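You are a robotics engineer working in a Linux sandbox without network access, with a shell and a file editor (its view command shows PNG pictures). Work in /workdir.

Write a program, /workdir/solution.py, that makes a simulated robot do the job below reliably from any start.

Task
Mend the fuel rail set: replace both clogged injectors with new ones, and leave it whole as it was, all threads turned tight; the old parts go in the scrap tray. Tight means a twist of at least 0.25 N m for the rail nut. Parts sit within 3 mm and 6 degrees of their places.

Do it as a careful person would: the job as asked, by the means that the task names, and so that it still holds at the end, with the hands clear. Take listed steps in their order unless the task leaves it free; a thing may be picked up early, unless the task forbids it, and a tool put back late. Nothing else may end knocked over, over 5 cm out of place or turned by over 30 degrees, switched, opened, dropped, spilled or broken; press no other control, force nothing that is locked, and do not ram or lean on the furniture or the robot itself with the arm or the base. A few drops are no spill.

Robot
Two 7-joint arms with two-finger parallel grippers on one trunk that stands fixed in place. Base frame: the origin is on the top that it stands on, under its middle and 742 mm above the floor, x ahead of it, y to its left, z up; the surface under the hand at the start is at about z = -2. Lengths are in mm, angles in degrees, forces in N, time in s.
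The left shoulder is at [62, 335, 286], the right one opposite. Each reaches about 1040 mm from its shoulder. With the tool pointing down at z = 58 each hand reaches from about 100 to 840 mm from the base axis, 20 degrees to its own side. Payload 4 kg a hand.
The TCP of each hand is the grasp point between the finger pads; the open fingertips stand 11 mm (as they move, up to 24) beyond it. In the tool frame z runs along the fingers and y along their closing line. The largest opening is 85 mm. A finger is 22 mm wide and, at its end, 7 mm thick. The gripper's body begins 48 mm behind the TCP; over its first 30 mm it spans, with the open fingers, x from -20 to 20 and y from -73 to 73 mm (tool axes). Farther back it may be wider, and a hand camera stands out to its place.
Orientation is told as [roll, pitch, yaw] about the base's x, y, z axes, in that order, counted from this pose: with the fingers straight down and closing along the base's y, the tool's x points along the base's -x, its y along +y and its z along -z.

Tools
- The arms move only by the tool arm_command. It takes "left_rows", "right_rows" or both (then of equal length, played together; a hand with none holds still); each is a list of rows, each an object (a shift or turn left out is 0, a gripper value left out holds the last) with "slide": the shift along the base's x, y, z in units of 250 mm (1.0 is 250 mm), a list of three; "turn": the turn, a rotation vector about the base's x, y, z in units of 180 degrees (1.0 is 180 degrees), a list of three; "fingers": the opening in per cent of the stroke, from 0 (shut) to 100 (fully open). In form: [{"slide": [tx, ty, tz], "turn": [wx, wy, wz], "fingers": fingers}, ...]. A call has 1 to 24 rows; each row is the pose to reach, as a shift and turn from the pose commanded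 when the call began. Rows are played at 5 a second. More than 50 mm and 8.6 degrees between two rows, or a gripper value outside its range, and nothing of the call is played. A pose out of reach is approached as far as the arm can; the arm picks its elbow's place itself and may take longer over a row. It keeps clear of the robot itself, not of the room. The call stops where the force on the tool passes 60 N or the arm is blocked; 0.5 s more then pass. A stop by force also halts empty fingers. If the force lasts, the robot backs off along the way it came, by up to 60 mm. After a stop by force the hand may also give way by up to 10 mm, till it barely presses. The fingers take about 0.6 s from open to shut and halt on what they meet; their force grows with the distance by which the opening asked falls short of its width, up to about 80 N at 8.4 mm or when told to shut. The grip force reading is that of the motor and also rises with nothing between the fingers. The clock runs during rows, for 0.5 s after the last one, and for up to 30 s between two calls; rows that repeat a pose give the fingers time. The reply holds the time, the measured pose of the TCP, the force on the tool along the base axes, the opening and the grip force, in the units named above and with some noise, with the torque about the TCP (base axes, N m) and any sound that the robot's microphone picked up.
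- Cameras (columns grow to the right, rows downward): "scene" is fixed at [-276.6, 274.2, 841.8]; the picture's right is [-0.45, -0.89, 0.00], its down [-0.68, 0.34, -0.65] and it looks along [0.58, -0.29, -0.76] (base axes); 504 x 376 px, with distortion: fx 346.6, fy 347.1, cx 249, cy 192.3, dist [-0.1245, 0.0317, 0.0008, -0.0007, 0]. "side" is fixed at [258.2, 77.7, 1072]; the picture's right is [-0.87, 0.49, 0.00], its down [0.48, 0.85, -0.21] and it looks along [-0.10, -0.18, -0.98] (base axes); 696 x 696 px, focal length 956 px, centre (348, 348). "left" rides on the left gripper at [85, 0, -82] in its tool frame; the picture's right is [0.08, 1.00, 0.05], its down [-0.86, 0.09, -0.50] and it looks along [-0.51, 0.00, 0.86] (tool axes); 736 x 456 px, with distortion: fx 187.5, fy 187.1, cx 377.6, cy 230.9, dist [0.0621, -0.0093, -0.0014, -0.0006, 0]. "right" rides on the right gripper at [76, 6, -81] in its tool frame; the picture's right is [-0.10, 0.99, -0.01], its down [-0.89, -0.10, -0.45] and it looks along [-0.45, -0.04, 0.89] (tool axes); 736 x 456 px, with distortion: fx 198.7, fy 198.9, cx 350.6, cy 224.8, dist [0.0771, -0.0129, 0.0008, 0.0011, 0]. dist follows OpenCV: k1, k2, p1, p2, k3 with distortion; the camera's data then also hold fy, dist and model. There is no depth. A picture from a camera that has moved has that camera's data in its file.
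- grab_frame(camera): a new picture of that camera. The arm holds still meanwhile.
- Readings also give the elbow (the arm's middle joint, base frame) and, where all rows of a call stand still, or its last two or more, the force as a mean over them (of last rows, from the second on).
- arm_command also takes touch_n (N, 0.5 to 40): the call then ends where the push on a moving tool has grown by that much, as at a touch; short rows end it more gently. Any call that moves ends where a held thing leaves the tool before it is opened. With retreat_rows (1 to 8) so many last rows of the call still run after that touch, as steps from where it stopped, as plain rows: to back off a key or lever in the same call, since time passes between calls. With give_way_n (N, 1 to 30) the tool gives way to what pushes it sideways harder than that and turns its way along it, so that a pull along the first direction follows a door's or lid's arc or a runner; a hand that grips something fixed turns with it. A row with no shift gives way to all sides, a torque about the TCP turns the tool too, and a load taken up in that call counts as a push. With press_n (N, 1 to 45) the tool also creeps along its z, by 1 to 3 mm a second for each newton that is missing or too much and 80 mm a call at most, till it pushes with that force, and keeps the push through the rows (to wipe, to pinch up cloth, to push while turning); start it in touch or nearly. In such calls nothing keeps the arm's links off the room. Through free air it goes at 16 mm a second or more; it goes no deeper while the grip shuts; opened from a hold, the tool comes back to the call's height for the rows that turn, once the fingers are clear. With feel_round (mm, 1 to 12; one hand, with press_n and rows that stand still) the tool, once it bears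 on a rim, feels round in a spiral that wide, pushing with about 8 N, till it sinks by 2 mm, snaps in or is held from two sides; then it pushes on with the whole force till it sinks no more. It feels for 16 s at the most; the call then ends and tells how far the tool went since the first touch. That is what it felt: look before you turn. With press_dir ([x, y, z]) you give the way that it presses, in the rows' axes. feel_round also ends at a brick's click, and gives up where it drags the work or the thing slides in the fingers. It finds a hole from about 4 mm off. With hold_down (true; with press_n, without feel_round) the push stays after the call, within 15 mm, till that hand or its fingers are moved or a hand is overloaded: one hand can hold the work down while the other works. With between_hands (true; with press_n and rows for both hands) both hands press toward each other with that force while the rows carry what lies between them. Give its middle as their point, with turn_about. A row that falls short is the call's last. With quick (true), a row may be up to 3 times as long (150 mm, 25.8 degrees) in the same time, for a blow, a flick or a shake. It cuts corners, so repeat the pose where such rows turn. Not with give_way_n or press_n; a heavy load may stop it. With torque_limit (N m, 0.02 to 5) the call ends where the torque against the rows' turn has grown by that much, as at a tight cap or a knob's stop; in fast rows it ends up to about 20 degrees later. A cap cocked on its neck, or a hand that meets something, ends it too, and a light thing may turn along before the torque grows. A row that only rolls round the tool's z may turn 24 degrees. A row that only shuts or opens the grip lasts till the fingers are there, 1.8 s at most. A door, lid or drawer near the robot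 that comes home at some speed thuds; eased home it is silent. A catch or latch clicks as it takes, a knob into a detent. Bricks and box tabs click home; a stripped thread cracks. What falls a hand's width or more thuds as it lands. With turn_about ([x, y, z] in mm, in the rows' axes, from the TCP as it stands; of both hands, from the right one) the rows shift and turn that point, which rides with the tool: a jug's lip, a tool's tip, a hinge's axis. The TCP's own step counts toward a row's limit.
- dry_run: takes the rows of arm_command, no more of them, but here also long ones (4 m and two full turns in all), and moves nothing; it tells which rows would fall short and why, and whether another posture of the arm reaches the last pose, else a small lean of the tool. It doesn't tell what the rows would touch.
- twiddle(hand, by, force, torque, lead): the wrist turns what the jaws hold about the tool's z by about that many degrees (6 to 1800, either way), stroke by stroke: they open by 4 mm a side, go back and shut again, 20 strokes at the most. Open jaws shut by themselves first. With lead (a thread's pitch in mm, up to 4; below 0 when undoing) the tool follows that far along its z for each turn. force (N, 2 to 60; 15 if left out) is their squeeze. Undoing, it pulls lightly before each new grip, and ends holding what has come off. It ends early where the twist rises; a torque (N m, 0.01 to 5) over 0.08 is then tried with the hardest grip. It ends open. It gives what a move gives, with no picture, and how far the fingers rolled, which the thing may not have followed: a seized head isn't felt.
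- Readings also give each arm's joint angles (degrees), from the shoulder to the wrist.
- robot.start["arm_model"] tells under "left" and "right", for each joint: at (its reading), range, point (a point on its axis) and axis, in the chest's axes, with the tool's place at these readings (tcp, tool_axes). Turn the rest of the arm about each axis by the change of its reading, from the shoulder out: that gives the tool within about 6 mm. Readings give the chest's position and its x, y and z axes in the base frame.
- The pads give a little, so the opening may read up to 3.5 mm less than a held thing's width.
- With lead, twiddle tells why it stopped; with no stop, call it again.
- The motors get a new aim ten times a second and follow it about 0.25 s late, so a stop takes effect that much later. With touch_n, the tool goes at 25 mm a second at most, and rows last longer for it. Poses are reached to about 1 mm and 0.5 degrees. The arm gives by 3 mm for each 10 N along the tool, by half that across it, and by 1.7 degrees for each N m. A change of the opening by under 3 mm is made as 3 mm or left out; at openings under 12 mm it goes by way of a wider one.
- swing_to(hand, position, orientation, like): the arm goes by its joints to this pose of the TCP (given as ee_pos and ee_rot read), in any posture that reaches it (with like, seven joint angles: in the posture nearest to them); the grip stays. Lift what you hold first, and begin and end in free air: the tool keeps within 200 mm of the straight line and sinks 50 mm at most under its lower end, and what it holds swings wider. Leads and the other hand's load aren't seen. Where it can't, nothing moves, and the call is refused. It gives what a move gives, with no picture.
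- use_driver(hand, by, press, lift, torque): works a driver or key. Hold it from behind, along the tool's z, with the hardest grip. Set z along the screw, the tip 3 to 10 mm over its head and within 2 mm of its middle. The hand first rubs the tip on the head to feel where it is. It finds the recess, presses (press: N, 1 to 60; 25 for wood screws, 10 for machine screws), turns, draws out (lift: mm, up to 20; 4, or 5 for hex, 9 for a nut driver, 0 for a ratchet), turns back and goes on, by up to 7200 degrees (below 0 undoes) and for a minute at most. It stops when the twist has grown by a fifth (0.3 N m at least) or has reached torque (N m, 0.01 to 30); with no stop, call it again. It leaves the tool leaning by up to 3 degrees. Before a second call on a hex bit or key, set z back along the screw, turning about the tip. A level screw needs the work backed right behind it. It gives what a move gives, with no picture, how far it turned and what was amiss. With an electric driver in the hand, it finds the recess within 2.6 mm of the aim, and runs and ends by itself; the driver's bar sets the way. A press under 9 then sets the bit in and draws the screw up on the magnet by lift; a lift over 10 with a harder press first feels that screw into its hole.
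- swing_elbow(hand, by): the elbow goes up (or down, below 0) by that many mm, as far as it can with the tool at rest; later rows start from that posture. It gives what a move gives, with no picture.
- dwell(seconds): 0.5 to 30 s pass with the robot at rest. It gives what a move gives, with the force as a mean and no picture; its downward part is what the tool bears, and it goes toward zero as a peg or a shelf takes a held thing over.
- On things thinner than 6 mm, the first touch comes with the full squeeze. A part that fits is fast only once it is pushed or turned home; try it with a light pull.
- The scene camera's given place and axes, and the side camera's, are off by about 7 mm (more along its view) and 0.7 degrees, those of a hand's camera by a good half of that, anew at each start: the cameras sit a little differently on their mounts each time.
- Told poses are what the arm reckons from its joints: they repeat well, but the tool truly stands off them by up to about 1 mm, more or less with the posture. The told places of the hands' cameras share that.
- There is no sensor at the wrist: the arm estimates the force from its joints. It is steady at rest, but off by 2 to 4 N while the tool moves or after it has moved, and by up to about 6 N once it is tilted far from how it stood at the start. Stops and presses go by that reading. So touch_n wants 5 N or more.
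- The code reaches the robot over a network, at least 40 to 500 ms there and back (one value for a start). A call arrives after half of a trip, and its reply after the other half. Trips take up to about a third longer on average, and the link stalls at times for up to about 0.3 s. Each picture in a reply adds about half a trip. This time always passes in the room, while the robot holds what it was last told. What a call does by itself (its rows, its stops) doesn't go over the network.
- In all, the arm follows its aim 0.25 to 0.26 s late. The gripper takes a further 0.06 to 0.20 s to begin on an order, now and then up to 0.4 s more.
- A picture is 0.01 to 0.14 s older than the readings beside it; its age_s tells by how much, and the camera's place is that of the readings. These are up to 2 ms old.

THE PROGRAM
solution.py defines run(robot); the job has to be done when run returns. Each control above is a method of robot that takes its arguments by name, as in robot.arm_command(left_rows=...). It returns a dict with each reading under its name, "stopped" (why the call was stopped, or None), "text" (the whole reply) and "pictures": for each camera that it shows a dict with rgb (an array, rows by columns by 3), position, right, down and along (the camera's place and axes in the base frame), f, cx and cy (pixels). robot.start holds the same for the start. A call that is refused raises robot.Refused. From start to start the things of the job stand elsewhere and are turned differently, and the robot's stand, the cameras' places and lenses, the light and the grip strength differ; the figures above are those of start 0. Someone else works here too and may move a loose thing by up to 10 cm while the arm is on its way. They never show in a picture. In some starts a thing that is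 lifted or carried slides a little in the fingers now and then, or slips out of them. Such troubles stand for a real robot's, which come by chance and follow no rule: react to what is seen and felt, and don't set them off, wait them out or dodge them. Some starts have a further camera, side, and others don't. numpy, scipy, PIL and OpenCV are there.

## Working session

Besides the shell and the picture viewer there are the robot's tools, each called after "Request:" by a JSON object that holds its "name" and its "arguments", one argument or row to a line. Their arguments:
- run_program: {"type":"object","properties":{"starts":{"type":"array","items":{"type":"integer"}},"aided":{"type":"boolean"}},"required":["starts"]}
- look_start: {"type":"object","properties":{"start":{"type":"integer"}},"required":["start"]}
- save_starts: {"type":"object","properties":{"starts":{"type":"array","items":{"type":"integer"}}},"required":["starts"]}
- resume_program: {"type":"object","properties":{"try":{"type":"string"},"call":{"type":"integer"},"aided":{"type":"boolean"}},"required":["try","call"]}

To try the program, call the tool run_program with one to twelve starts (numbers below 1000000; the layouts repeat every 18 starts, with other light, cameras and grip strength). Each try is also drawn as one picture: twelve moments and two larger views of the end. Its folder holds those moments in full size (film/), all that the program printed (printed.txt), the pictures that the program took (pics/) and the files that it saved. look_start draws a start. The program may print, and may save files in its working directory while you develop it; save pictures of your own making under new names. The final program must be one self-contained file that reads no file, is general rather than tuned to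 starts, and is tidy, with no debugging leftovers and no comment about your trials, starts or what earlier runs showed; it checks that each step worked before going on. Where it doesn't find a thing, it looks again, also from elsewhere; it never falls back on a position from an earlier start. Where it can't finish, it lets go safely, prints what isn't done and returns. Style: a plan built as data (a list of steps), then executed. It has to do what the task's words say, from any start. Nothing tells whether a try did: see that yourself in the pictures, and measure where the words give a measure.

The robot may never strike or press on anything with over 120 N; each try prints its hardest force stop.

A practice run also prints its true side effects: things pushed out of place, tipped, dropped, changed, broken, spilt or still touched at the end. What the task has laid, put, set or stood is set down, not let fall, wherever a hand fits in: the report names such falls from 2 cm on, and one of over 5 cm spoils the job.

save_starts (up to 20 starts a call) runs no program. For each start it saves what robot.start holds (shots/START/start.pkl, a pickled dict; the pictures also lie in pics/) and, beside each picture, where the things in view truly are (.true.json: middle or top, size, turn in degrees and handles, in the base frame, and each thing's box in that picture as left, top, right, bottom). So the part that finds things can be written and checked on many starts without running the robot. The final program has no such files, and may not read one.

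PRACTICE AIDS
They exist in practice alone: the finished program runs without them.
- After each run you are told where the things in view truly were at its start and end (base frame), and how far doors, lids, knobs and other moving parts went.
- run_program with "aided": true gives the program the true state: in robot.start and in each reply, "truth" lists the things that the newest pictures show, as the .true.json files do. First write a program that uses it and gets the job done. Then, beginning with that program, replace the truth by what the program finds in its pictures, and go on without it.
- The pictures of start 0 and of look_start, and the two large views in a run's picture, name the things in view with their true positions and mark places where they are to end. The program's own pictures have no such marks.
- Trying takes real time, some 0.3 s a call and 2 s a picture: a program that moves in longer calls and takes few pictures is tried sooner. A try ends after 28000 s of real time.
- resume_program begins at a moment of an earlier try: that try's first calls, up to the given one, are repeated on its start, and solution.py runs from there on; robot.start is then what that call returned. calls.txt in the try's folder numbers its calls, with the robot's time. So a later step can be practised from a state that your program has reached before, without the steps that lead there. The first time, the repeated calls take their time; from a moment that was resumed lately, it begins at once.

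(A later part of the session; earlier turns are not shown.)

```bash
cd /workdir/dev; cat src/d_parts.py src/f_things.py
```

```text
# ---------------------------------------------------------------- the parts' shapes

# The manifold's frame: on the table between the studs, x along the row, y toward the plenum.
SEATS, STUDS = (-108, -36, 36, 108), (-158, 158)
SEAT_HEIGHT, RAIL_HEIGHT, NUT_HEIGHT, STUD_TOP = 45.4, 100.0, 131.0, 143.0
MANIFOLD = ([box((-176, 176), (-25, 25), (0, 42)), rod((-130, 103, 38), (125, 103, 38), 27),
             box((124, 130), (75, 131), (0, 68))]
            + [rod((x, 0, 43), (x, 0, 58), 14) for x in SEATS]
            + [rod((x, 26, 24), (x, 84, 40), 15) for x in SEATS]
            + [part + (x, 0, 0) for x in STUDS for part in (
                box((-20, 20), (-50, 50), (0, 4)), box((-6, 6), (-45, 45), (4, 8)),
                rod((0, 0, 43), (0, 0, 126), 10), rod((0, 0, 126), (0, 0, STUD_TOP), 3))])

# The rail, from the middle of its cups' rims.
RAIL_TUBE = np.vstack([box((-129, 129), (-11, 11), (13, 29)), box((-129, 129), (-9, 9), (31,))])
RAIL_EARS = [part for x in STUDS for part in (box((0.81 * x, x), (-7.8, 7.8), (26, 31)),
                                              lathe((26, 11), (31, 11)) + (x, 0, 0))]
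RAIL_CUPS = [lathe((0, 10.3), (13, 10.3)) + (x, 0, 0) for x in SEATS]
RAIL_VALVE = [lathe((31, 6.5), (35.5, 6.5), sides=6), lathe((35.5, 4.7), (45.5, 4.7))]
RAIL = [RAIL_TUBE, *RAIL_EARS, *RAIL_CUPS, *RAIL_VALVE]

# A nut, from the boss on its underside. Its faces are told by their rims and holes,
# and by rings that lie in the hole, on the face, inside the rim and outside it.
NUT = lathe((0, 8.7), (3.5, 12.5), (15, 12.5))
NUT_EDGES = {1: [("any", lathe((15, 11.8))), ("dark", lathe((15, 4.1)))],
             -1: [("any", lathe((3.5, 12))), ("dark", lathe((0, 4.1)))]}
NUT_RINGS = {1: lathe((15, 2.5), (15, 8), (15, 10), (15, 14), sides=16),
             -1: lathe((0, 2.5), (0, 6.7), (3.5, 10.5), (3.5, 14.5), sides=16)}

# Points on a nut's side as seen from its x, and points just beside it.
NUT_ARC = np.array([turn(Z * way) @ (12.5, 0, 0) for way in (-59, -31, -10, 10, 31, 59)])
NUT_SIDE = [np.vstack([NUT_ARC + 5.5 * Z, NUT_ARC + 9.5 * Z, NUT_ARC + 13.5 * Z, NUT_ARC[1:-1] / 2 + 1.5 * Z]),
            np.vstack([NUT_ARC + 17.5 * Z, NUT_ARC[::5] + 1.5 * Z, NUT_ARC[1:-1] / 2 - 2.5 * Z,
                       box((0,), (-15, 15), (5.5, 9.5, 13.5))])]

# An injector, from the tip of its nozzle, with the connector toward -y.
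CONNECTOR = Pose(46.0 * Z, turn(X * 23.5))
INJECTOR_BODY = [lathe((23, 9.9), (50.8, 9.9), (54, 7.5)), CONNECTOR(box((-6.9, 6.9), (-19, -6), (-4.4, 4.4)))]
INJECTOR_ENDS = [lathe((0.5, 5), (3, 6.5), (13.5, 6.5)), lathe((13.5, 8.9), (23, 8.9)),
                 lathe((54, 6.4), (61, 6.4), (64, 4.3))]
INJECTOR_RINGS = [lathe((7.8, 6.8)), lathe((59.5, 6.7))]
INJECTOR_SOCKET = [CONNECTOR(box((-5.5, 5.5), (-19.4, -18.4), (-4, 4)))]
INJECTOR = INJECTOR_BODY + INJECTOR_ENDS

# The spares holder, from the table under its middle.
HOLDER = [box((-24, 24), (-59, 59), (0, 4))] + [lathe((4, 14), (21, 14)) + (0, y, 0) for y in (-32, 32)]

TRAY_HEIGHT, TRAY_SIDES = 36.0, (112, 150)

# The leaflet's stand, from the middle of its front edge; x runs from -1 to 1 over its width.
LEAFLET = np.vstack([box((-1, 1), (-8, 215), (0,)), box((-1, 1), (150, 215), (297,))])
LEAFLET_LEAN, LEAFLET_WIDTH = 28.0, 430.0

# The space behind the leaflet, in the manifold's frame. It is hidden from the cameras, so the arms keep out of it.
HIDDEN_SPACE = box((-700, 700), (400, 900), (0, 310))
# ---------------------------------------------------------------- the loose things

WORK_AREA = (-80, 760), (-680, 680)
FAINT_MATCH, GOOD_MATCH = 0.3, 0.55
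FIXED = 1e-3


@dataclass(eq=False)
class Grasp:
    """A way to take a thing. `laying` are the tool's axes for setting it down again, unless it then points down.

    Held by its "top" a thing can be mounted, by its "side" handed over; if the hold is "awkward", only set down.
    """
    tool: Pose
    width: float
    hold: str = "top"
    cost: float = 0.0
    laying: np.ndarray = None


def above_table(tool, width, table):
    """A tool pose, drawn back as far as the opened fingertips need to clear the table."""
    lowest = tool(box((-11, 11), (-width / 2 - 13, width / 2 + 13), (fingertip(width),)))[:, 2].min()
    return tool.backed(max(0, table + 1.5 - lowest) / max(-tool.axes[2, 2], 0.1))


@dataclass(eq=False)
class Thing:
    """A loose part with its pose as last seen or left. `home` is where `taker` took it off the set."""
    pose: Pose
    scale: float
    mounted: bool = True
    lost: bool = False
    home: Pose = None
    taker: Hand = None

    slides, sure_outlines, leans = (FIXED, 3, FIXED, FIXED), 2, (0,)

    def parts(self, pose=None):
        return (pose or self.pose).place(self.shape, self.scale)

    def middle(self, pose=None):
        return (pose or self.pose)(self.middle_height * self.scale * Z)

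    def centred(self, middle, axes):
        """The pose with these axes in which its middle is at a point."""
        return Pose(middle, axes).backed(self.middle_height * self.scale)

    def nudged(self, pose, change):
        """A pose shifted and turned about the thing's middle, in its own axes."""
        pose = Pose(self.middle(pose), pose.axes).nudged(change)
        return self.centred(pose.at, pose.axes)

    def top_grasp(self, facing, pose=None, lean=0):
        """The grasp along the thing's own z, or leaning off it, with the camera toward this heading in its frame."""
        width = self.top_width * self.scale
        tips = from_above((self.tip_height * self.scale + abs(lean) / 12) * Z, facing).nudged((0, 0, 0, 0, lean, 0))
        tool = (pose or self.pose) @ tips.backed(fingertip(width))
        return Grasp(tool, width, cost=abs(lean) / 6, laying=tool.axes if lean else None)

    def grasps(self, table):
        """The ways to take it. At a lean, an arm can get at it from close by."""
        if self.pose.axes[2, 2] > 0.7:
            return [self.top_grasp(facing, lean=lean) for lean in self.leans for facing in self.facings]
        return self.lying_grasps(table)

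    def homes(self):
        """The poses in which it may go back on the set."""
        return [self.home]

    def find(self, views, near, reach, table):
        """The pose round a place in which it matches the views best, and how well, from 0 to 1."""
        fits = [fit for fit in self.fits(views, near, reach, table) if -8 < self.middle(fit[0])[2] - table < 175]
        return max(fits, key=lambda fit: fit[1], default=(self.pose, 0.0))

    def seen_at(self, pose):
        """Takes a sighting, unless it only confirms where a hand has left the thing, which is known more exactly."""
        if self.lost or norm(np.vstack(self.parts(pose)) - np.vstack(self.parts())).max() > self.sight_error:
            self.pose, self.lost = pose, False

    def fit_in_hand(self, views, grip):
        """Refines the thing's pose in a hand from views that are given in the tool frame."""
        pivot = upright((fingertip(self.top_width) - 4) * Z)
        spreads, count, offsets = (*self.slides, 0.3, FIXED), self.sure_outlines, (0,)
        if len(views) > 1:
            spreads, count, offsets = (2, 2, 5, self.slides[3], 0.3, 3), None, (0, -4, 4)

        def slid(x):
            return pivot.nudged((x[0], 0, x[1], x[5], x[2], 0)) @ pivot.inverse() @ grip @ upright(ORIGIN, x[3])

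        fits = []
        for aside, sunk, tilt in itertools.product(offsets, (0, 3.5, 7), offsets):
            start = (aside, sunk, 0, 0, 0, 2 * tilt)
            x, shares = align(views, lambda x: self.outlines(slid(x + start).moved(x[4] * Y))[:count], spreads)
            fits.append((shares.mean() - norm(start) / 200, x + start))
        return slid(max(fits, key=lambda fit: fit[0])[1])


def nut_outlines(pose, scale, face=1):
    return [(tint, [pose(edge * scale)], []) for tint, edge in NUT_EDGES[face]]


def dark_spots(view):
    """The pixels in the middle of small dark spots, the darkest first."""
    light = np.log(view.tint("light") + 10)
    depth = np.max([cv2.GaussianBlur(light, (0, 0), 2 * size) - cv2.GaussianBlur(light, (0, 0), size)
                    for size in (1, 1.8, 3.2, 5)], axis=0)
    peaks = (depth == cv2.dilate(depth, np.ones((9, 9)))) & (depth > 0.08) & (view.clear > 0)
    return np.argwhere(peaks)[np.argsort(-depth[peaks]), ::-1]


def knurling(views, places):
    """For each place with nothing green near, how many times more speckled all views are there than just beside it."""
    ratios, (disc, ring) = [], lathe(*((0, radius) for radius in (3, 6, 9, 18, 21, 24)), sides=12).reshape(2, 3, 12, 3)
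    for view in views:
        speckle = np.sqrt(cv2.cornerMinEigenVal(np.log(view.tint("light") + 10), 3).clip(0))
        inner = sample(speckle * view.clear, view.project(places[:, None, None] + disc)).mean(1)
        around = view.project(places[:, None, None] + ring)
        outer = sample(np.where(view.empty, speckle, 1), around).max(1).min(1)
        ratio = np.percentile(inner, 25, axis=1) / (outer + sample(view.mask("green"), around).max((1, 2)) + 0.004)
        ratios.append(ratio * sample(view.empty, view.project(places)))
    return np.min(ratios, axis=0)


class Nut(Thing):
    name, shape, facings = "nut", [NUT], dict.fromkeys(range(0, 360, 20), 0)
    middle_height, tip_height, top_width, sight_error = 7.5, 2.5, 24.6, 3.5
    twist = 0.0

    def homes(self):
        return [upright(self.home.at, yaw) for yaw in self.facings]

    def outlines(self, pose):
        return nut_outlines(pose, self.scale)

    def likeness(self, views, middles, axes):
        """For each place, how much the views show a nut there: a dark hole in an even face with a sharp rim."""
        total = np.zeros(len(middles))
        for view, (side, rings) in itertools.product(views, NUT_RINGS.items()):
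            facing = unit(view.camera.at - middles) @ axes[:, 2] * side > 0.25
            pixels = view.project(middles[facing, None] + self.centred(ORIGIN, axes)(rings * self.scale))
            hole, face, inner, outer = np.split(np.log(sample(view.tint("light"), pixels) + 10), 4, axis=1)
            rim = np.minimum(abs(inner - outer), 0.5).mean(1)
            depth = np.minimum(np.median(face, axis=1) - hole.mean(1), 0.6)
            total[facing] += (rim + depth - 2 * face.std(1)).clip(0) * (sample(view.clear, pixels) > 0.99).all(1)
        return total

    def lying_flat(self, views, middle):
        """Its pose round this middle. With its boss up, the rim lies lower than the hole, and the face is uneven."""
        def hole(x):
            return [("dark", [top + x + lathe((0, 4.1)) * self.scale], [])]

        def rim(x):
            return [("any", [top + lathe((-1.75 - x[0], 11.9)) * self.scale], [])]

        half = self.middle_height * self.scale * Z
        top = middle + half
        top = top + align(views, hole, (2, 2, 2), (4, 3, 2))[0]
        step = 1.75 + align(views, rim, (4,), (2.5, 2.5, 2.5))[0][0]
        fan = np.multiply.outer(np.linspace(6.5, 10, 8) * self.scale, [turn(Z * way) @ X for way in range(-50, 51, 10)])
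        lights = [sample(view.tint("light"), view.project(upright(top, heading(view.camera.at - top))(fan)))
                  for view in views]
        unevenness = np.ptp(np.log(np.add(lights, 10)), axis=1).mean(1).min()
        return self.centred(top - half, DOWN if step + 15 * unevenness > 3.2 else np.eye(3))

    def fit_on_edge(self, views, middle):
        """Its pose round this middle in which its bright side and its hole stand out most, and how well it matches."""
        def placed(middle, yaw, up=Z):
            return self.centred(middle, axes_from(turn(Z * yaw) @ X, up))

        middles, yaws = middle + box(range(-10, 11), range(-10, 11), (-2, 0, 2)), range(0, 360, 6)
        contrasts = np.array([self.likeness(views, middles, placed(ORIGIN, yaw).axes) for yaw in yaws]) / len(views)
        for view in views:
            light = np.log(view.tint("light") + 10)
            light += 0.3 * cv2.morphologyEx(light, cv2.MORPH_GRADIENT, np.ones((3, 3)))
            for row, yaw in zip(contrasts, yaws):
                on, off = (sample(light, view.project(middles[:, None] + points))
                           for points in placed(ORIGIN, yaw, view.camera.at - middle).place(NUT_SIDE, self.scale))
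                row += (on.mean(1) - off.mean(1)) / (on.std(1) + off.std(1) + 0.1) / len(views)
        way, place = np.unravel_index(contrasts.argmax(), contrasts.shape)
        speckle = knurling(views, middles[place] + box((-4, 0, 4), (-4, 0, 4), (0,))).max()
        return placed(middles[place], yaws[way]), min(speckle / 5.5, 0.5 + contrasts.max() / 8)

    def fit(self, views, pose):
        if abs(pose.axes[2, 2]) < 0.5:
            return self.fit_on_edge(views, self.middle(pose))
        face = 1 if pose.axes[2, 2] > 0 else -1
        x, shares = align(views, lambda x: nut_outlines(pose.moved(x), self.scale, face), (2, 2, 2), (4, 3, 2.5, 2.5))
        return pose.moved(x), shares.mean()

    def proven_fit(self, views, pose):
        """A fit as lying flat that counts as far as each view shows a nut's face there."""
        pose, match = self.fit(views, pose if self.mounted else self.lying_flat(views, self.middle(pose)))
        likeness = [self.likeness([view], self.middle(pose)[None], pose.axes) for view in views]
        return pose, match * np.clip(2 * np.array(likeness), 0, 1).mean()

    def fits(self, views, near, reach, table):
        """Fits close by, wherever a hole may be seen, and on its edge at the most speckled spot."""
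        holes, half = [dark_spots(view)[:150] for view in views], self.middle_height * self.scale
        flat = np.vstack([view.hit(spots, table + height) - half * Z for view, spots in zip(views, holes) if len(spots)
                          for height in np.arange(9, 170, 2.5)] + [near])
        flat, guesses = flat[norm((flat - near)[:, :2]) <= reach], []
        close_by = near + box(np.arange(-9, 10), np.arange(-9, 10), np.arange(-10, 11, 2))
        for middles, axes in ((close_by, np.eye(3)), (flat, np.eye(3)), (flat, DOWN)):
            likeness = self.likeness(views, middles, axes)
            for _ in range(2):
                middle = middles[likeness.argmax()]
                guesses += [self.centred(middle, axes)] * bool(likeness.max() > 0.2)
                likeness[norm(middles - middle) < 20] = 0
        spots = Chart.around((*near[:2], table + 12), reach + 1, 4).points.reshape(-1, 3)
        on_edge = self.fit_on_edge(views, spots[knurling(views, spots).argmax()])
        return [self.proven_fit(views, pose) for pose in guesses] + [on_edge]

    def grasps(self, table):
        """One that is not upright is rolled that way as it is set down; from a cramped place it is only taken out."""
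        axis, width = self.pose.axes[:, 2], self.top_width * self.scale
        face = round(axis[2] * 0.75)
        grasps, roll = (super().grasps(table), 0) if face > 0 else ([], 72 if face else 48)
        ways = range(0, 360, 20) if face else [heading(axis)]
        leans = -24, -12, 0, 12, 24, 32, 40
        for way, (facing, least, most), lean in itertools.product(ways, ((0, -40, 32), (180, -32, 40)), leans):
            ahead, across = turn(Z * way).T[:2]
            tool = from_above(self.middle() - ahead * lean / 6, way + facing).turned(across * lean)
            tool = above_table(tool.backed(fingertip(width) - 6), width, table)
            if roll and least + roll <= lean <= most:
                rolled = tool.turned(across * -roll)
                grasps.append(Grasp(tool, width, "awkward", max(lean, roll - lean) / 30, rolled.axes))
            grasps += [Grasp(tool @ upright((aside, 0, -3)), width, "awkward", 8 + abs(aside) / 7, tool.axes)
                       for aside in (-7, 0, 7)]
        return grasps


def rail_outlines(pose, scale, covers=()):
    valve = pose.place(RAIL_VALVE, scale)
    return [("blue", pose.place([RAIL_TUBE, *RAIL_EARS, *RAIL_CUPS], scale), [*valve, *covers]), ("any", valve, [])]


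def blue_streak(views, height, shortest):
    """The middle and direction of the long blue patch at this height, and its length; None without one."""
    chart = Chart(*WORK_AREA, height, 2.5)
    blue = cv2.dilate(np.uint8(chart.votes(views, lambda view: view.mask("blue")) > 0.55), np.ones((7, 7)))
    for pose, (length, width) in map(rectangle, chart.patches(blue, 16 * shortest)):
        if length > shortest and width < max(70, length / 4.5):
            return pose, length
    return None


class Rail(Thing):
    name, shape, facings = "rail", RAIL, {0: 0, 180: 0}
    middle_height, tip_height, top_width, sight_error = 22.0, 8.0, 22.0, 5.0

    @property
    def leans(self):
        return (0,) if self.mounted else (0, -18, 18)

    def outlines(self, pose):
        return rail_outlines(pose, self.scale)

    def overlap(self, views, pose):
        return overlap(views, *self.outlines(pose)[0])

    def fit(self, views, pose):
        """Where it comes out nearly level, on its cups or on its side, it is fitted as level."""
        def refined(pose, turns, *reaches):
            x, shares = align(views, lambda x: self.outlines(self.nudged(pose, x)), (8, 5, 5, *turns), *reaches)
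            return self.nudged(pose, x), shares

        pose, shares = refined(pose, (10, 3, 3), (12, 8, 6, 4, 3, 2.5))
        upward = np.round(pose.axes[2] * 0.6)
        if upward.any() and abs(pose.axes[2, 0]) < 0.04 and angle_between(pose.axes[2], upward) < 12:
            level = self.centred(self.middle(pose), turn(np.degrees(np.cross(pose.axes @ upward, Z))) @ pose.axes)
            pose, shares = refined(level, FIXED + 2 * abs(upward))
        return pose, 0.6 * self.overlap(views, pose) + shares @ (0.3, 0.1)

    def fits(self, views, near, reach, table):
        """Fits from where it was, and from the ends of the blue streak in each view and in all of them together."""
        way, sightings = self.pose.axes[:, 0], []
        for view, streak in ((view, blue_streak([view], near[2], 140)) for view in views):
            if streak:
                pose, length = streak
                way = pose.axes[:, 0] * np.copysign(1, pose.axes[:, 0] @ way)
                sightings.append([(view, pose.at + end * way * length / 2) for end in (-1, 1)])
        guesses = []
        for group in [[ends] for ends in sightings] + [sightings] * (len(sightings) > 1):
            first, last = map(crossing, zip(*group))
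            along, spare = unit(last - first), norm(last - first) / 2 - 178 * self.scale
            axes = axes_from(along, Z)[:, (2, 0, 1)]
            guesses += [self.centred((first + last) / 2 + shift * along, axes @ turn(X * roll))
                        for roll in range(0, 360, 90) for shift in (-spare, 0, spare)]
        guesses.sort(key=lambda pose: -self.overlap(views, pose))
        likeliest = max((self.fit(views, pose) for pose in [self.pose] + guesses[:3]), key=lambda fit: fit[1])
        rolled = [self.nudged(likeliest[0], (0, 0, 0, roll, 0, 0)) for roll in (90, 180, 270)]
        return [likeliest] + [self.fit(views, pose) for pose in rolled]

    def lying_grasps(self, table):
        """Across the tube, between two cups or over one, so that its middle stays free for the other hand."""
        down = self.pose.axes[:, 1] * np.copysign(1, -self.pose.axes[2, 1])
        places, grasps = ((36, 0, 0), (72, 13, 0.5)), []
        for (x, low, cost), end, facing, lean in itertools.product(places, (-1, 1), (-1, 1), self.leans):
            width = (31 - low) * self.scale
            spot = self.pose(np.array([end * x, 0, (31 + low) / 2]) * self.scale)
            tool = Pose(spot, axes_from(down, self.pose.axes[:, 0] * facing) @ turn(Y * lean))
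            tool = above_table(tool.backed(fingertip(width) - 8), width, table)
            grasps.append(Grasp(tool, width, "side", cost + abs(lean) / 6, tool.axes if lean else None))
        return grasps


@dataclass(eq=False)
class Injector(Thing):
    tint: str = "green"

    name, shape, facings = "injector", INJECTOR, {facing: (wrap(facing + 90) / 60) ** 2 for facing in range(0, 360, 15)}
    middle_height, tip_height, top_width, sight_error = 39.0, 55.0, 12.8, 0.0
    slides, sure_outlines = (FIXED, 3, 5, 10), 1

    @property
    def leans(self):
        return (0, -9, 9) if self.mounted else (0,)

    def outlines(self, pose):
        body, ends = pose.place(INJECTOR_BODY, self.scale), pose.place(INJECTOR_ENDS, self.scale)
        return [(self.tint, body, ends + pose.place(INJECTOR_SOCKET, self.scale)), ("any", ends, body),
                ("line", pose.place(INJECTOR_RINGS, self.scale), body + ends)]

    def overlap(self, views, pose=None):
        return overlap(views, *self.outlines(pose or self.pose)[0])

    def fit(self, views, pose):
        """Where it comes out nearly upright, it is taken to stand."""
        x, shares = align(views, lambda x: self.outlines(self.nudged(pose, x)), (4, 4, 4, 5, 5, 20))
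        pose = self.nudged(pose, x)
        if angle_between(pose.axes[:, 2], Z) < 5:
            pose = self.centred(self.middle(pose), turn(Z * heading(pose.axes[:, 0])))
        return pose, 0.6 * self.overlap(views, pose) + shares @ (0.2, 0.1, 0.1)

    def best_fits(self, views, guesses, count):
        """Fits from so many of the likeliest guesses that differ clearly."""
        different = []
        for guess in sorted(guesses, key=lambda pose: -self.overlap(views, pose)):
            if len(different) < count and all(norm(guess.way_to(other)[1]) > 35 for other in different):
                different.append(guess)
        return [self.fit(views, guess) for guess in different]

    def rolled_fits(self, views, pose):
        return self.best_fits(views, [pose @ upright(ORIGIN, roll) for roll in range(0, 360, 15)], 2)

    def fits(self, views, near, reach, table):
        """Fits at the nearest patch of its colour, whichever way it lies or stands there."""
        chart, sightings = Chart.around(near, reach + 30, 1.5), []
        for view in views:
            patches = chart.patches(chart.votes([view], lambda view: view.mask(self.tint)) > 0.5, 150, 2500)
            middles = [patch.mean(0) for patch in patches if norm(patch.mean(0) - near) < reach]
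            sightings += [(view, middle) for middle in sorted(middles, key=lambda middle: norm(middle - near))[:1]]
        if not sightings:
            return []
        middle, rests = crossing(sightings), [turn(Y * 90) @ turn(Z * roll) for roll in (10, 170, 270)] + [np.eye(3)]
        turned = [turn(Z * yaw) @ rest for yaw in range(0, 360, 15) for rest in rests]
        fits = self.best_fits(views, [self.centred(middle + 2 * axes[:, 1], axes) for axes in turned], 4)
        likeliest = max(fits, key=lambda fit: fit[1])[0]
        return fits + [fit for end_for_end in (0, 180)
                       for fit in self.rolled_fits(views, self.nudged(likeliest, (0, 0, 0, 0, end_for_end, 0)))]

    def lying_grasps(self, table):
        """Across the nozzle end or, where that is cramped, elsewhere."""
        axis = self.pose.axes[:, 2]
        across, grasps = unit(np.cross(axis, Z)), []
        down, levelling = np.cross(axis, across), tilted(self.pose.axes, 90) @ self.pose.axes.T
        for (hold, height, width, closing, cost), pitch, lean, facing in itertools.product(
                [("side", 12, 17.8, across, 0), ("side", 17.5, 19.8, across, 0.7),
                 ("awkward", 62, 12.8, across, 0.5), ("awkward", 32, 63.5, axis, 0.5)],
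                (0, -13, 13, -26, 26, -39, 39), (0, -9, 9), (-1, 1)):
            along = np.cross(closing, down)
            axes = turn(along * lean) @ turn(closing * pitch) @ axes_from(down, along * facing)
            spot, width = self.pose((height + 0.12 * pitch * (closing is across)) * self.scale * Z), width * self.scale
            tool = above_table(Pose(spot, axes).backed(fingertip(width) - 8), width, table)
            grasps.append(Grasp(tool, width, hold, cost + (pitch / 30) ** 2 + (lean / 8) ** 2, levelling @ axes))
        return grasps
```

```bash
cd /workdir/dev; cat src/i_steps.py
```

```text
# ---------------------------------------------------------------- the steps

PITCH, STROKE, SHORT_STROKE = 1.25, 260, 19
STROKES = [(STROKE, 0)] + [(span, way * (STROKE - span) / 2) for span in (170, 130, 90) for way in (-1, 0, 1)]
TIGHT, TWIST_ERROR, AMPLE_TWIST, TWIST_LIMIT = 0.25, 0.02, 0.4, 0.6
PUSH_LIMIT = 50.0
FAR_TRAY = 14.0

# Where an injector may go in the tray: how far off its middle, how high, and at what cost. The last is on the other.
TRAY_SPOTS = (-24, 5, 0), (24, 5, 0), (-36, 5, 1), (36, 5, 1), (0, 5, 1.5), (0, 38, 9)


def ring_offsets(*radii):
    return [(0, 0, 0)] + [turn(Z * way) @ (radius, 0, 0) for radius in radii for way in (0, 180, 60, 240, 120, 300)]


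def find_everything(worker):
    views = worker.survey(SURVEY)
    try:
        worker.bench = Bench(views)
    except Trouble:
        worker.bench = Bench(worker.survey(WIDER_SURVEY))


def choose_stroke(worker, nut):
    """The hand that can best turn a nut on its stud, the heading in the middle of its stroke, and the stroke's span."""
    options = []
    for hand, (span, middle) in itertools.product(worker.hands, STROKES):
        middle += heading(nut.pose.at - hand.shoulder)
        poses = [nut.top_grasp(middle + angle, upright(nut.pose.at + rise * Z)).tool
                 for rise in (0, 38) for angle in np.linspace(-span, span, 14) / 2]
        cost = (STROKE - span) / 40 + hand.reach_to(nut.pose.at) / 300
        options.append((cost, hand, poses, nut.top_width + PLAY, middle, span))
    hand, _, _, middle, span = worker.choose(options, [nut, worker.bench.rail], ample=6)
    return hand, middle, span


def look_at_nut(worker, hand, nut, middle, stroke):
    """Finds a nut on its stud from three sides, ends above it where the stroke begins, and returns the views."""
    worker.go(hand, from_above(nut.pose.at + 55 * Z, middle), OPEN)
    views = [hand.look()]
    for angle in (stroke / 2, -stroke):
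        hand.roll(angle)
        hand.move(hand.aim)
        views.append(hand.look())
    pose, match = nut.find(views, nut.middle(), 0, worker.bench.table)
    if match < GOOD_MATCH - 0.1 or pose.axes[2, 2] < 0.7:
        worker.locate(nut)
        nut.mounted = nut.home is None or norm(nut.pose.at - nut.home.at) < 15
        raise Trouble("the nut is not seen on its stud")
    nut.pose = pose
    return views


def grip_nut(worker, hand, nut, higher=0.0):
    grasp = nut.top_grasp(heading(hand.aim.axes[:, 0]), nut.pose.moved(higher * Z))
    hand.set_gap(grasp.width + PLAY)
    worker.close_on(hand, nut, grasp)


def regrip_nut(hand, angle):
    """Lets go of a nut, rolls the hand and grips it again."""
    width = hand.gap
    hand.set_gap(width + PLAY)
    hand.roll(angle)
    hand.set_gap(0)
    if abs(hand.gap - width) > 3.5:
        raise Trouble("the nut is no longer between the fingers")


def unscrew(worker, number):
    bench, nut = worker.bench, worker.bench.nuts[number]
    hand, middle, span = choose_stroke(worker, nut)
    views = look_at_nut(worker, hand, nut, middle, span)
    bench.fit_to_ear(views, number)
    grip_nut(worker, hand, nut)
    grip = nut.top_grasp(0, upright(ORIGIN)).tool.inverse()
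    for _ in range(0, 12 * 360, span):
        before = hand.pose @ grip
        if hand.roll(span, span / 360 * PITCH):
            raise Trouble("the nut does not turn")
        nut.pose = hand.pose @ grip
        if nut.pose.at[2] > bench.studs[number][2] + 4 and not hand.is_held_down():
            break
        regrip_nut(hand, -span)
    else:
        raise Trouble("the nut does not come off")
    hand.feel(-8 * Z)
    nut.pose = hand.pose @ grip
    nut.home = nut.pose.moved((before.at - nut.pose.at) * (0.5, 0.5, 0))
    worker.lift(hand, nut, Grasp(hand.pose, hand.gap), 25)


def put_aside(worker, thing):
    worker.park(worker.fetch(thing), [thing.taker])


def take_off_nut(worker, number):
    nut = worker.bench.nuts[number]
    if nut.mounted:
        unscrew(worker, number)
    put_aside(worker, nut)


def reach_for(worker, thing, cost_of):
    """Brings a hand above a thing on the set, and returns it with its grasp. An arm pulls best close in."""
    costs = {hand: cost_of(hand) + max(0, hand.reach_to(thing.pose.at) - 430) / 12 for hand in worker.hands}
    options = [(costs[hand] + grasp.cost, hand, [grasp.tool], grasp.width + PLAY, grasp)
               for hand in worker.hands for grasp in thing.grasps(worker.bench.table)]
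    hand, _, gap, grasp = worker.choose(options, [thing])
    worker.go(hand, grasp.tool.backed(45), gap)
    return hand, grasp


def take_off_rail(worker):
    bench, rail = worker.bench, worker.bench.rail
    if rail.mounted:
        bench.fit_to_studs()
        hand, grasp = reach_for(worker, rail, lambda hand: hand.reach_to(bench.tray.at) / 1000)
        worker.close_on(hand, rail, grasp)
        worker.lift(hand, rail, grasp)
    put_aside(worker, rail)


def choose_tray_place(worker, hand, injector, grip):
    """A tool pose that lays an injector in the tray, and its cost; the flatter, the better."""
    tray, gap, options = worker.bench.tray, (hand.gap if hand.held else injector.top_width) + PLAY, []
    for tilt, way, roll in itertools.product((62, 52, 40, 27, 15), range(0, 360, 30), range(0, 360, 45)):
        ahead, across = (turn(Z * way) @ tray.axes).T[:2]
        tool = from_above(ORIGIN, heading(ahead) + roll).turned(across * -tilt)
        middle, lowest = injector.middle(tool @ grip), np.vstack(injector.parts(tool @ grip))[:, 2].min()
        cost = (middle[2] - lowest) / 6 + tilt / 100 + 0.5 * abs(tool.axes[2, 1])
        beside = unit(np.cross(Z, (tool @ grip).axes[:, 2]))
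        for aside, height, extra in TRAY_SPOTS:
            placed = tool.moved(tray.at + aside * beside - middle * (1, 1, 0) + (height - lowest) * Z)
            poses = [placed, placed.moved(40 * Z), placed.backed(35)]
            options.append((cost + extra, hand, poses, gap, cost))
    _, (tool, *_), _, cost = worker.choose(options, least=4, ample=12)
    return tool, cost + strain(hand.side, tool)


def tray_cost(worker, hand, injector, grip):
    try:
        cost = choose_tray_place(worker, hand, injector, grip)[1]
    except NoRoom:
        return FAR_TRAY
    worker.tried.pop()
    return min(cost, FAR_TRAY)


def pull_injector(worker, injector):
    grip = injector.top_grasp(0, upright(ORIGIN)).tool.inverse()
    costs = {hand: tray_cost(worker, hand, injector, grip) + FAR_TRAY * (hand is injector.taker)
             for hand in worker.hands}
    hand, grasp = reach_for(worker, injector, costs.get)
    if Injector(injector.pose, injector.scale).overlap([hand.look()]) > 0.3:
        raise Trouble("the injector that was taken for clogged looks good")
    worker.close_on(hand, injector, grasp)
    worker.lift(hand, injector, grasp)


def scrap_injector(worker, number):
    bench = worker.bench
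    injector = bench.seated[bench.clogged_seats[number]]
    if injector.mounted:
        pull_injector(worker, injector)
    try:
        hand = (worker.holder_of(injector)
                or worker.pick_up(injector, lambda hand, *_: hand.reach_to(bench.tray.at) / 200))
    except NoRoom:
        if bench.is_in_tray(injector):
            print("A clogged injector has fallen into the tray, where no hand fits round it.")
            return
        raise
    if tray_cost(worker, hand, injector, hand.grip) >= FAR_TRAY:
        worker.park(hand, worker.hands)
        hand = worker.pick_up(injector, lambda other, *_: FAR_TRAY * (other is hand))
    worker.look_at_tray([hand])
    tool = choose_tray_place(worker, hand, injector, hand.grip)[0]
    worker.go(hand, tool.moved(60 * Z))
    hand.move(tool.moved(20 * Z))
    hand.feel((bench.table + 3 - hand.aim(np.vstack(hand.load))[:, 2].min()) * Z)
    if hand.pose.at[2] > tool.at[2] + 12:
        raise Trouble("the injector did not come down in the tray")
    worker.let_go(hand)
    others = [part for other in bench.seated if other is not injector for part in other.parts()]
    views = [view.without(others) for view in worker.look_at_tray([hand])]
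    pose, match = injector.find(views, injector.middle(), 50, bench.table)
    if match > FAINT_MATCH:
        injector.pose = pose
    if not bench.is_in_tray(injector):
        injector.lost = True
        raise Trouble("the injector does not lie in the tray")


def snap_in(worker, hand):
    """Presses the held injector home in its seat and lets go of it."""
    hand.snapped = False
    worker.lower_home(hand, 19, 6, ring_offsets(2.2, 4.2), 15)
    hand.press(PUSH_LIMIT)
    if not hand.snapped:
        raise Trouble("the injector does not snap into its seat")
    injector = hand.leave()
    injector.pose, injector.mounted = injector.home, True
    worker.let_go(hand)


def look_at_seat(worker, injector):
    """Finds a seated injector's pose from straight above, where its connector stands out."""
    middle, options = injector.middle(), []
    for hand, facing, height in itertools.product(worker.hands, range(0, 360, 20), (120, 150, 190)):
        tool = from_above(ORIGIN, facing)
        tool = tool.moved(middle + height * Z - tool(hand.mount.at))
        shift, vector = hand.aim.way_to(tool)
        options.append((height / 60 + norm(shift) / 300 + norm(vector) / 300, hand, [tool], OPEN))
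    hand, (tool,), _ = worker.choose(options, least=10, ample=25)
    worker.go(hand, tool, OPEN)
    views = [hand.look()]
    turned = [injector.home.turned(Z * yaw) for yaw in range(0, 360, 10)]
    pose = max(turned, key=lambda pose: injector.overlap(views, pose))
    x = align(views, lambda x: injector.outlines(pose.nudged((x[0], x[1], 0, 0, 0, x[2])))[:1], (3, 3, 15))[0]
    if injector.overlap(views, pose.nudged((x[0], x[1], 0, 0, 0, x[2]))) < 0.5:
        raise Trouble("the new injector is not seen in its seat")
    injector.pose = pose.turned(Z * x[2])


def fit_new_injector(worker, number):
    """Puts a new injector in, and again as long as its connector does not point like the others."""
    bench = worker.bench
    injector = bench.spares[number]
    injector.home = bench.seated[bench.clogged_seats[number]].home
    for slack in (3.0, 3.5, 4.0, 5.0):
        if not injector.mounted:
            snap_in(worker, worker.fetch(injector))
        look_at_seat(worker, injector)
        if abs(injector.pose.way_to(injector.home)[1][2]) < slack:
            return
        hand, grasp = reach_for(worker, injector, lambda hand: norm(hand.aim.at - injector.pose.at) / 300)
        worker.close_on(hand, injector, grasp)
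        worker.lift(hand, injector, grasp, 18)
    raise Trouble("the injector's connector does not point the right way")


def put_back_rail(worker):
    rail = worker.bench.rail
    if not rail.mounted:
        hand = worker.fetch(rail)
        worker.lower_home(hand, 22, 6, ring_offsets(1.6) + [(0, 0, 0.6), (0, 0, -0.6)] + ring_offsets(3.2), 15)
        hand.snapped = False
        hand.press(20)
        if not hand.is_at(hand.tool_for_load(rail.home), 4.5):
            raise Trouble("the rail is not down on its posts")
        rail.mounted = True
        worker.let_go(hand)


def start_nut(worker, nut):
    """Sets a nut on its stud and turns it until the thread holds it."""
    hand = worker.fetch(nut)
    worker.lower_home(hand, 10, 2, ring_offsets(1.6, 3.0))
    nut.mounted = True
    hand.leave()
    hand.roll(-120, -PITCH / 3, torque_limit=TWIST_LIMIT)
    worker.let_go(hand)


def turn_down(worker, hand, nut, span, height):
    """Turns a nut down from this height, to the twist limit or past the turns it needs."""
    grip_nut(worker, hand, nut, 3)
    grip, lowest = hand.pose.inverse() @ nut.pose, hand.aim.at[2] - max(height, 0)
    for _ in range(0, int(max(height + 0.5, 2) / PITCH * 360), span):
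        if hand.roll(-span, max(-span / 360 * PITCH, lowest - hand.aim.at[2]), torque_limit=TWIST_LIMIT):
            break
        regrip_nut(hand, span)
    nut.pose = hand.pose @ grip
    worker.let_go(hand)


def tighten(worker, hand, nut, span):
    """Tightens a nut in short strokes until the twist is ample or the wrist is at its end; returns the greatest."""
    grip_nut(worker, hand, nut, 3)
    twist = 0.0
    for angle in [2, 4, 8] + [SHORT_STROKE] * (span // SHORT_STROKE - 1):
        twist = max(twist, hand.twist_met(-angle))
        if twist >= AMPLE_TWIST:
            break
    worker.let_go(hand)
    return twist


def screw_on_nut(worker, number):
    """Turns a nut down in rounds, until a round with the hardest grip no longer sinks it, and measures its twist."""
    nut, seat, last = worker.bench.nuts[number], worker.bench.studs[number][2], np.inf
    if not nut.mounted:
        start_nut(worker, nut)
    hand, middle, span = choose_stroke(worker, nut)
    look_at_nut(worker, hand, nut, middle, -span)
    while nut.pose.at[2] < last - 0.9:
        last = nut.pose.at[2]
        turn_down(worker, hand, nut, span, last - seat)
        look_at_nut(worker, hand, nut, middle, -span)
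    if nut.pose.at[2] > seat + 3.5:
        unscrew(worker, number)
        raise Trouble("the nut does not go down on the rail")
    nut.twist = tighten(worker, hand, nut, span)
    print(f"A rail nut has taken a twist of {nut.twist:.2f} N m.")


def clear_hands(worker):
    """Sets down whatever is still held and brings both hands to rest."""
    for hand in sorted(worker.hands, key=lambda hand: bool(hand.held)):
        if hand.held:
            worker.park(hand, [hand])
        worker.send_to_rest(hand)


PLAN = [("find the set, the tray and the new injectors", find_everything),
        ("take off the first rail nut", take_off_nut, 0),
        ("take off the second rail nut", take_off_nut, 1),
        ("take off the rail", take_off_rail),
        ("scrap the first clogged injector", scrap_injector, 0),
        ("scrap the second clogged injector", scrap_injector, 1),
        ("fit the first new injector", fit_new_injector, 0),
        ("fit the second new injector", fit_new_injector, 1),
        ("put the rail back", put_back_rail),
        ("screw the first rail nut on tight", screw_on_nut, 0),
        ("screw the second rail nut on tight", screw_on_nut, 1),
        ("bring the hands clear", clear_hands)]
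ATTEMPTS = 8


def carry_out(worker, title, step, *arguments):
    """Tries a step until it has worked, and tells whether it has. Each step takes up from the state that it finds."""
    worker.tried.clear()
    for _ in range(ATTEMPTS):
        try:
            step(worker, *arguments)
            return True
        except worker.troubles as trouble:
            print(f"Trouble in the step '{title}': {trouble}.")
            with contextlib.suppress(*worker.troubles):
                worker.draw_back()
    return False


def run(robot):
    worker = Worker(robot)
    for number, step in enumerate(PLAN):
        if not carry_out(worker, *step):
            carry_out(worker, *PLAN[-1])
            print("Not done: " + "; ".join(title for title, *_ in PLAN[number:-1] or [step]) + ".")
            return
    if min(nut.twist for nut in worker.bench.nuts) < TIGHT + TWIST_ERROR:
        print("Not done: the pads slip on a rail nut before it is surely tight.")
    else:
        print("The fuel rail set is mended.")
```

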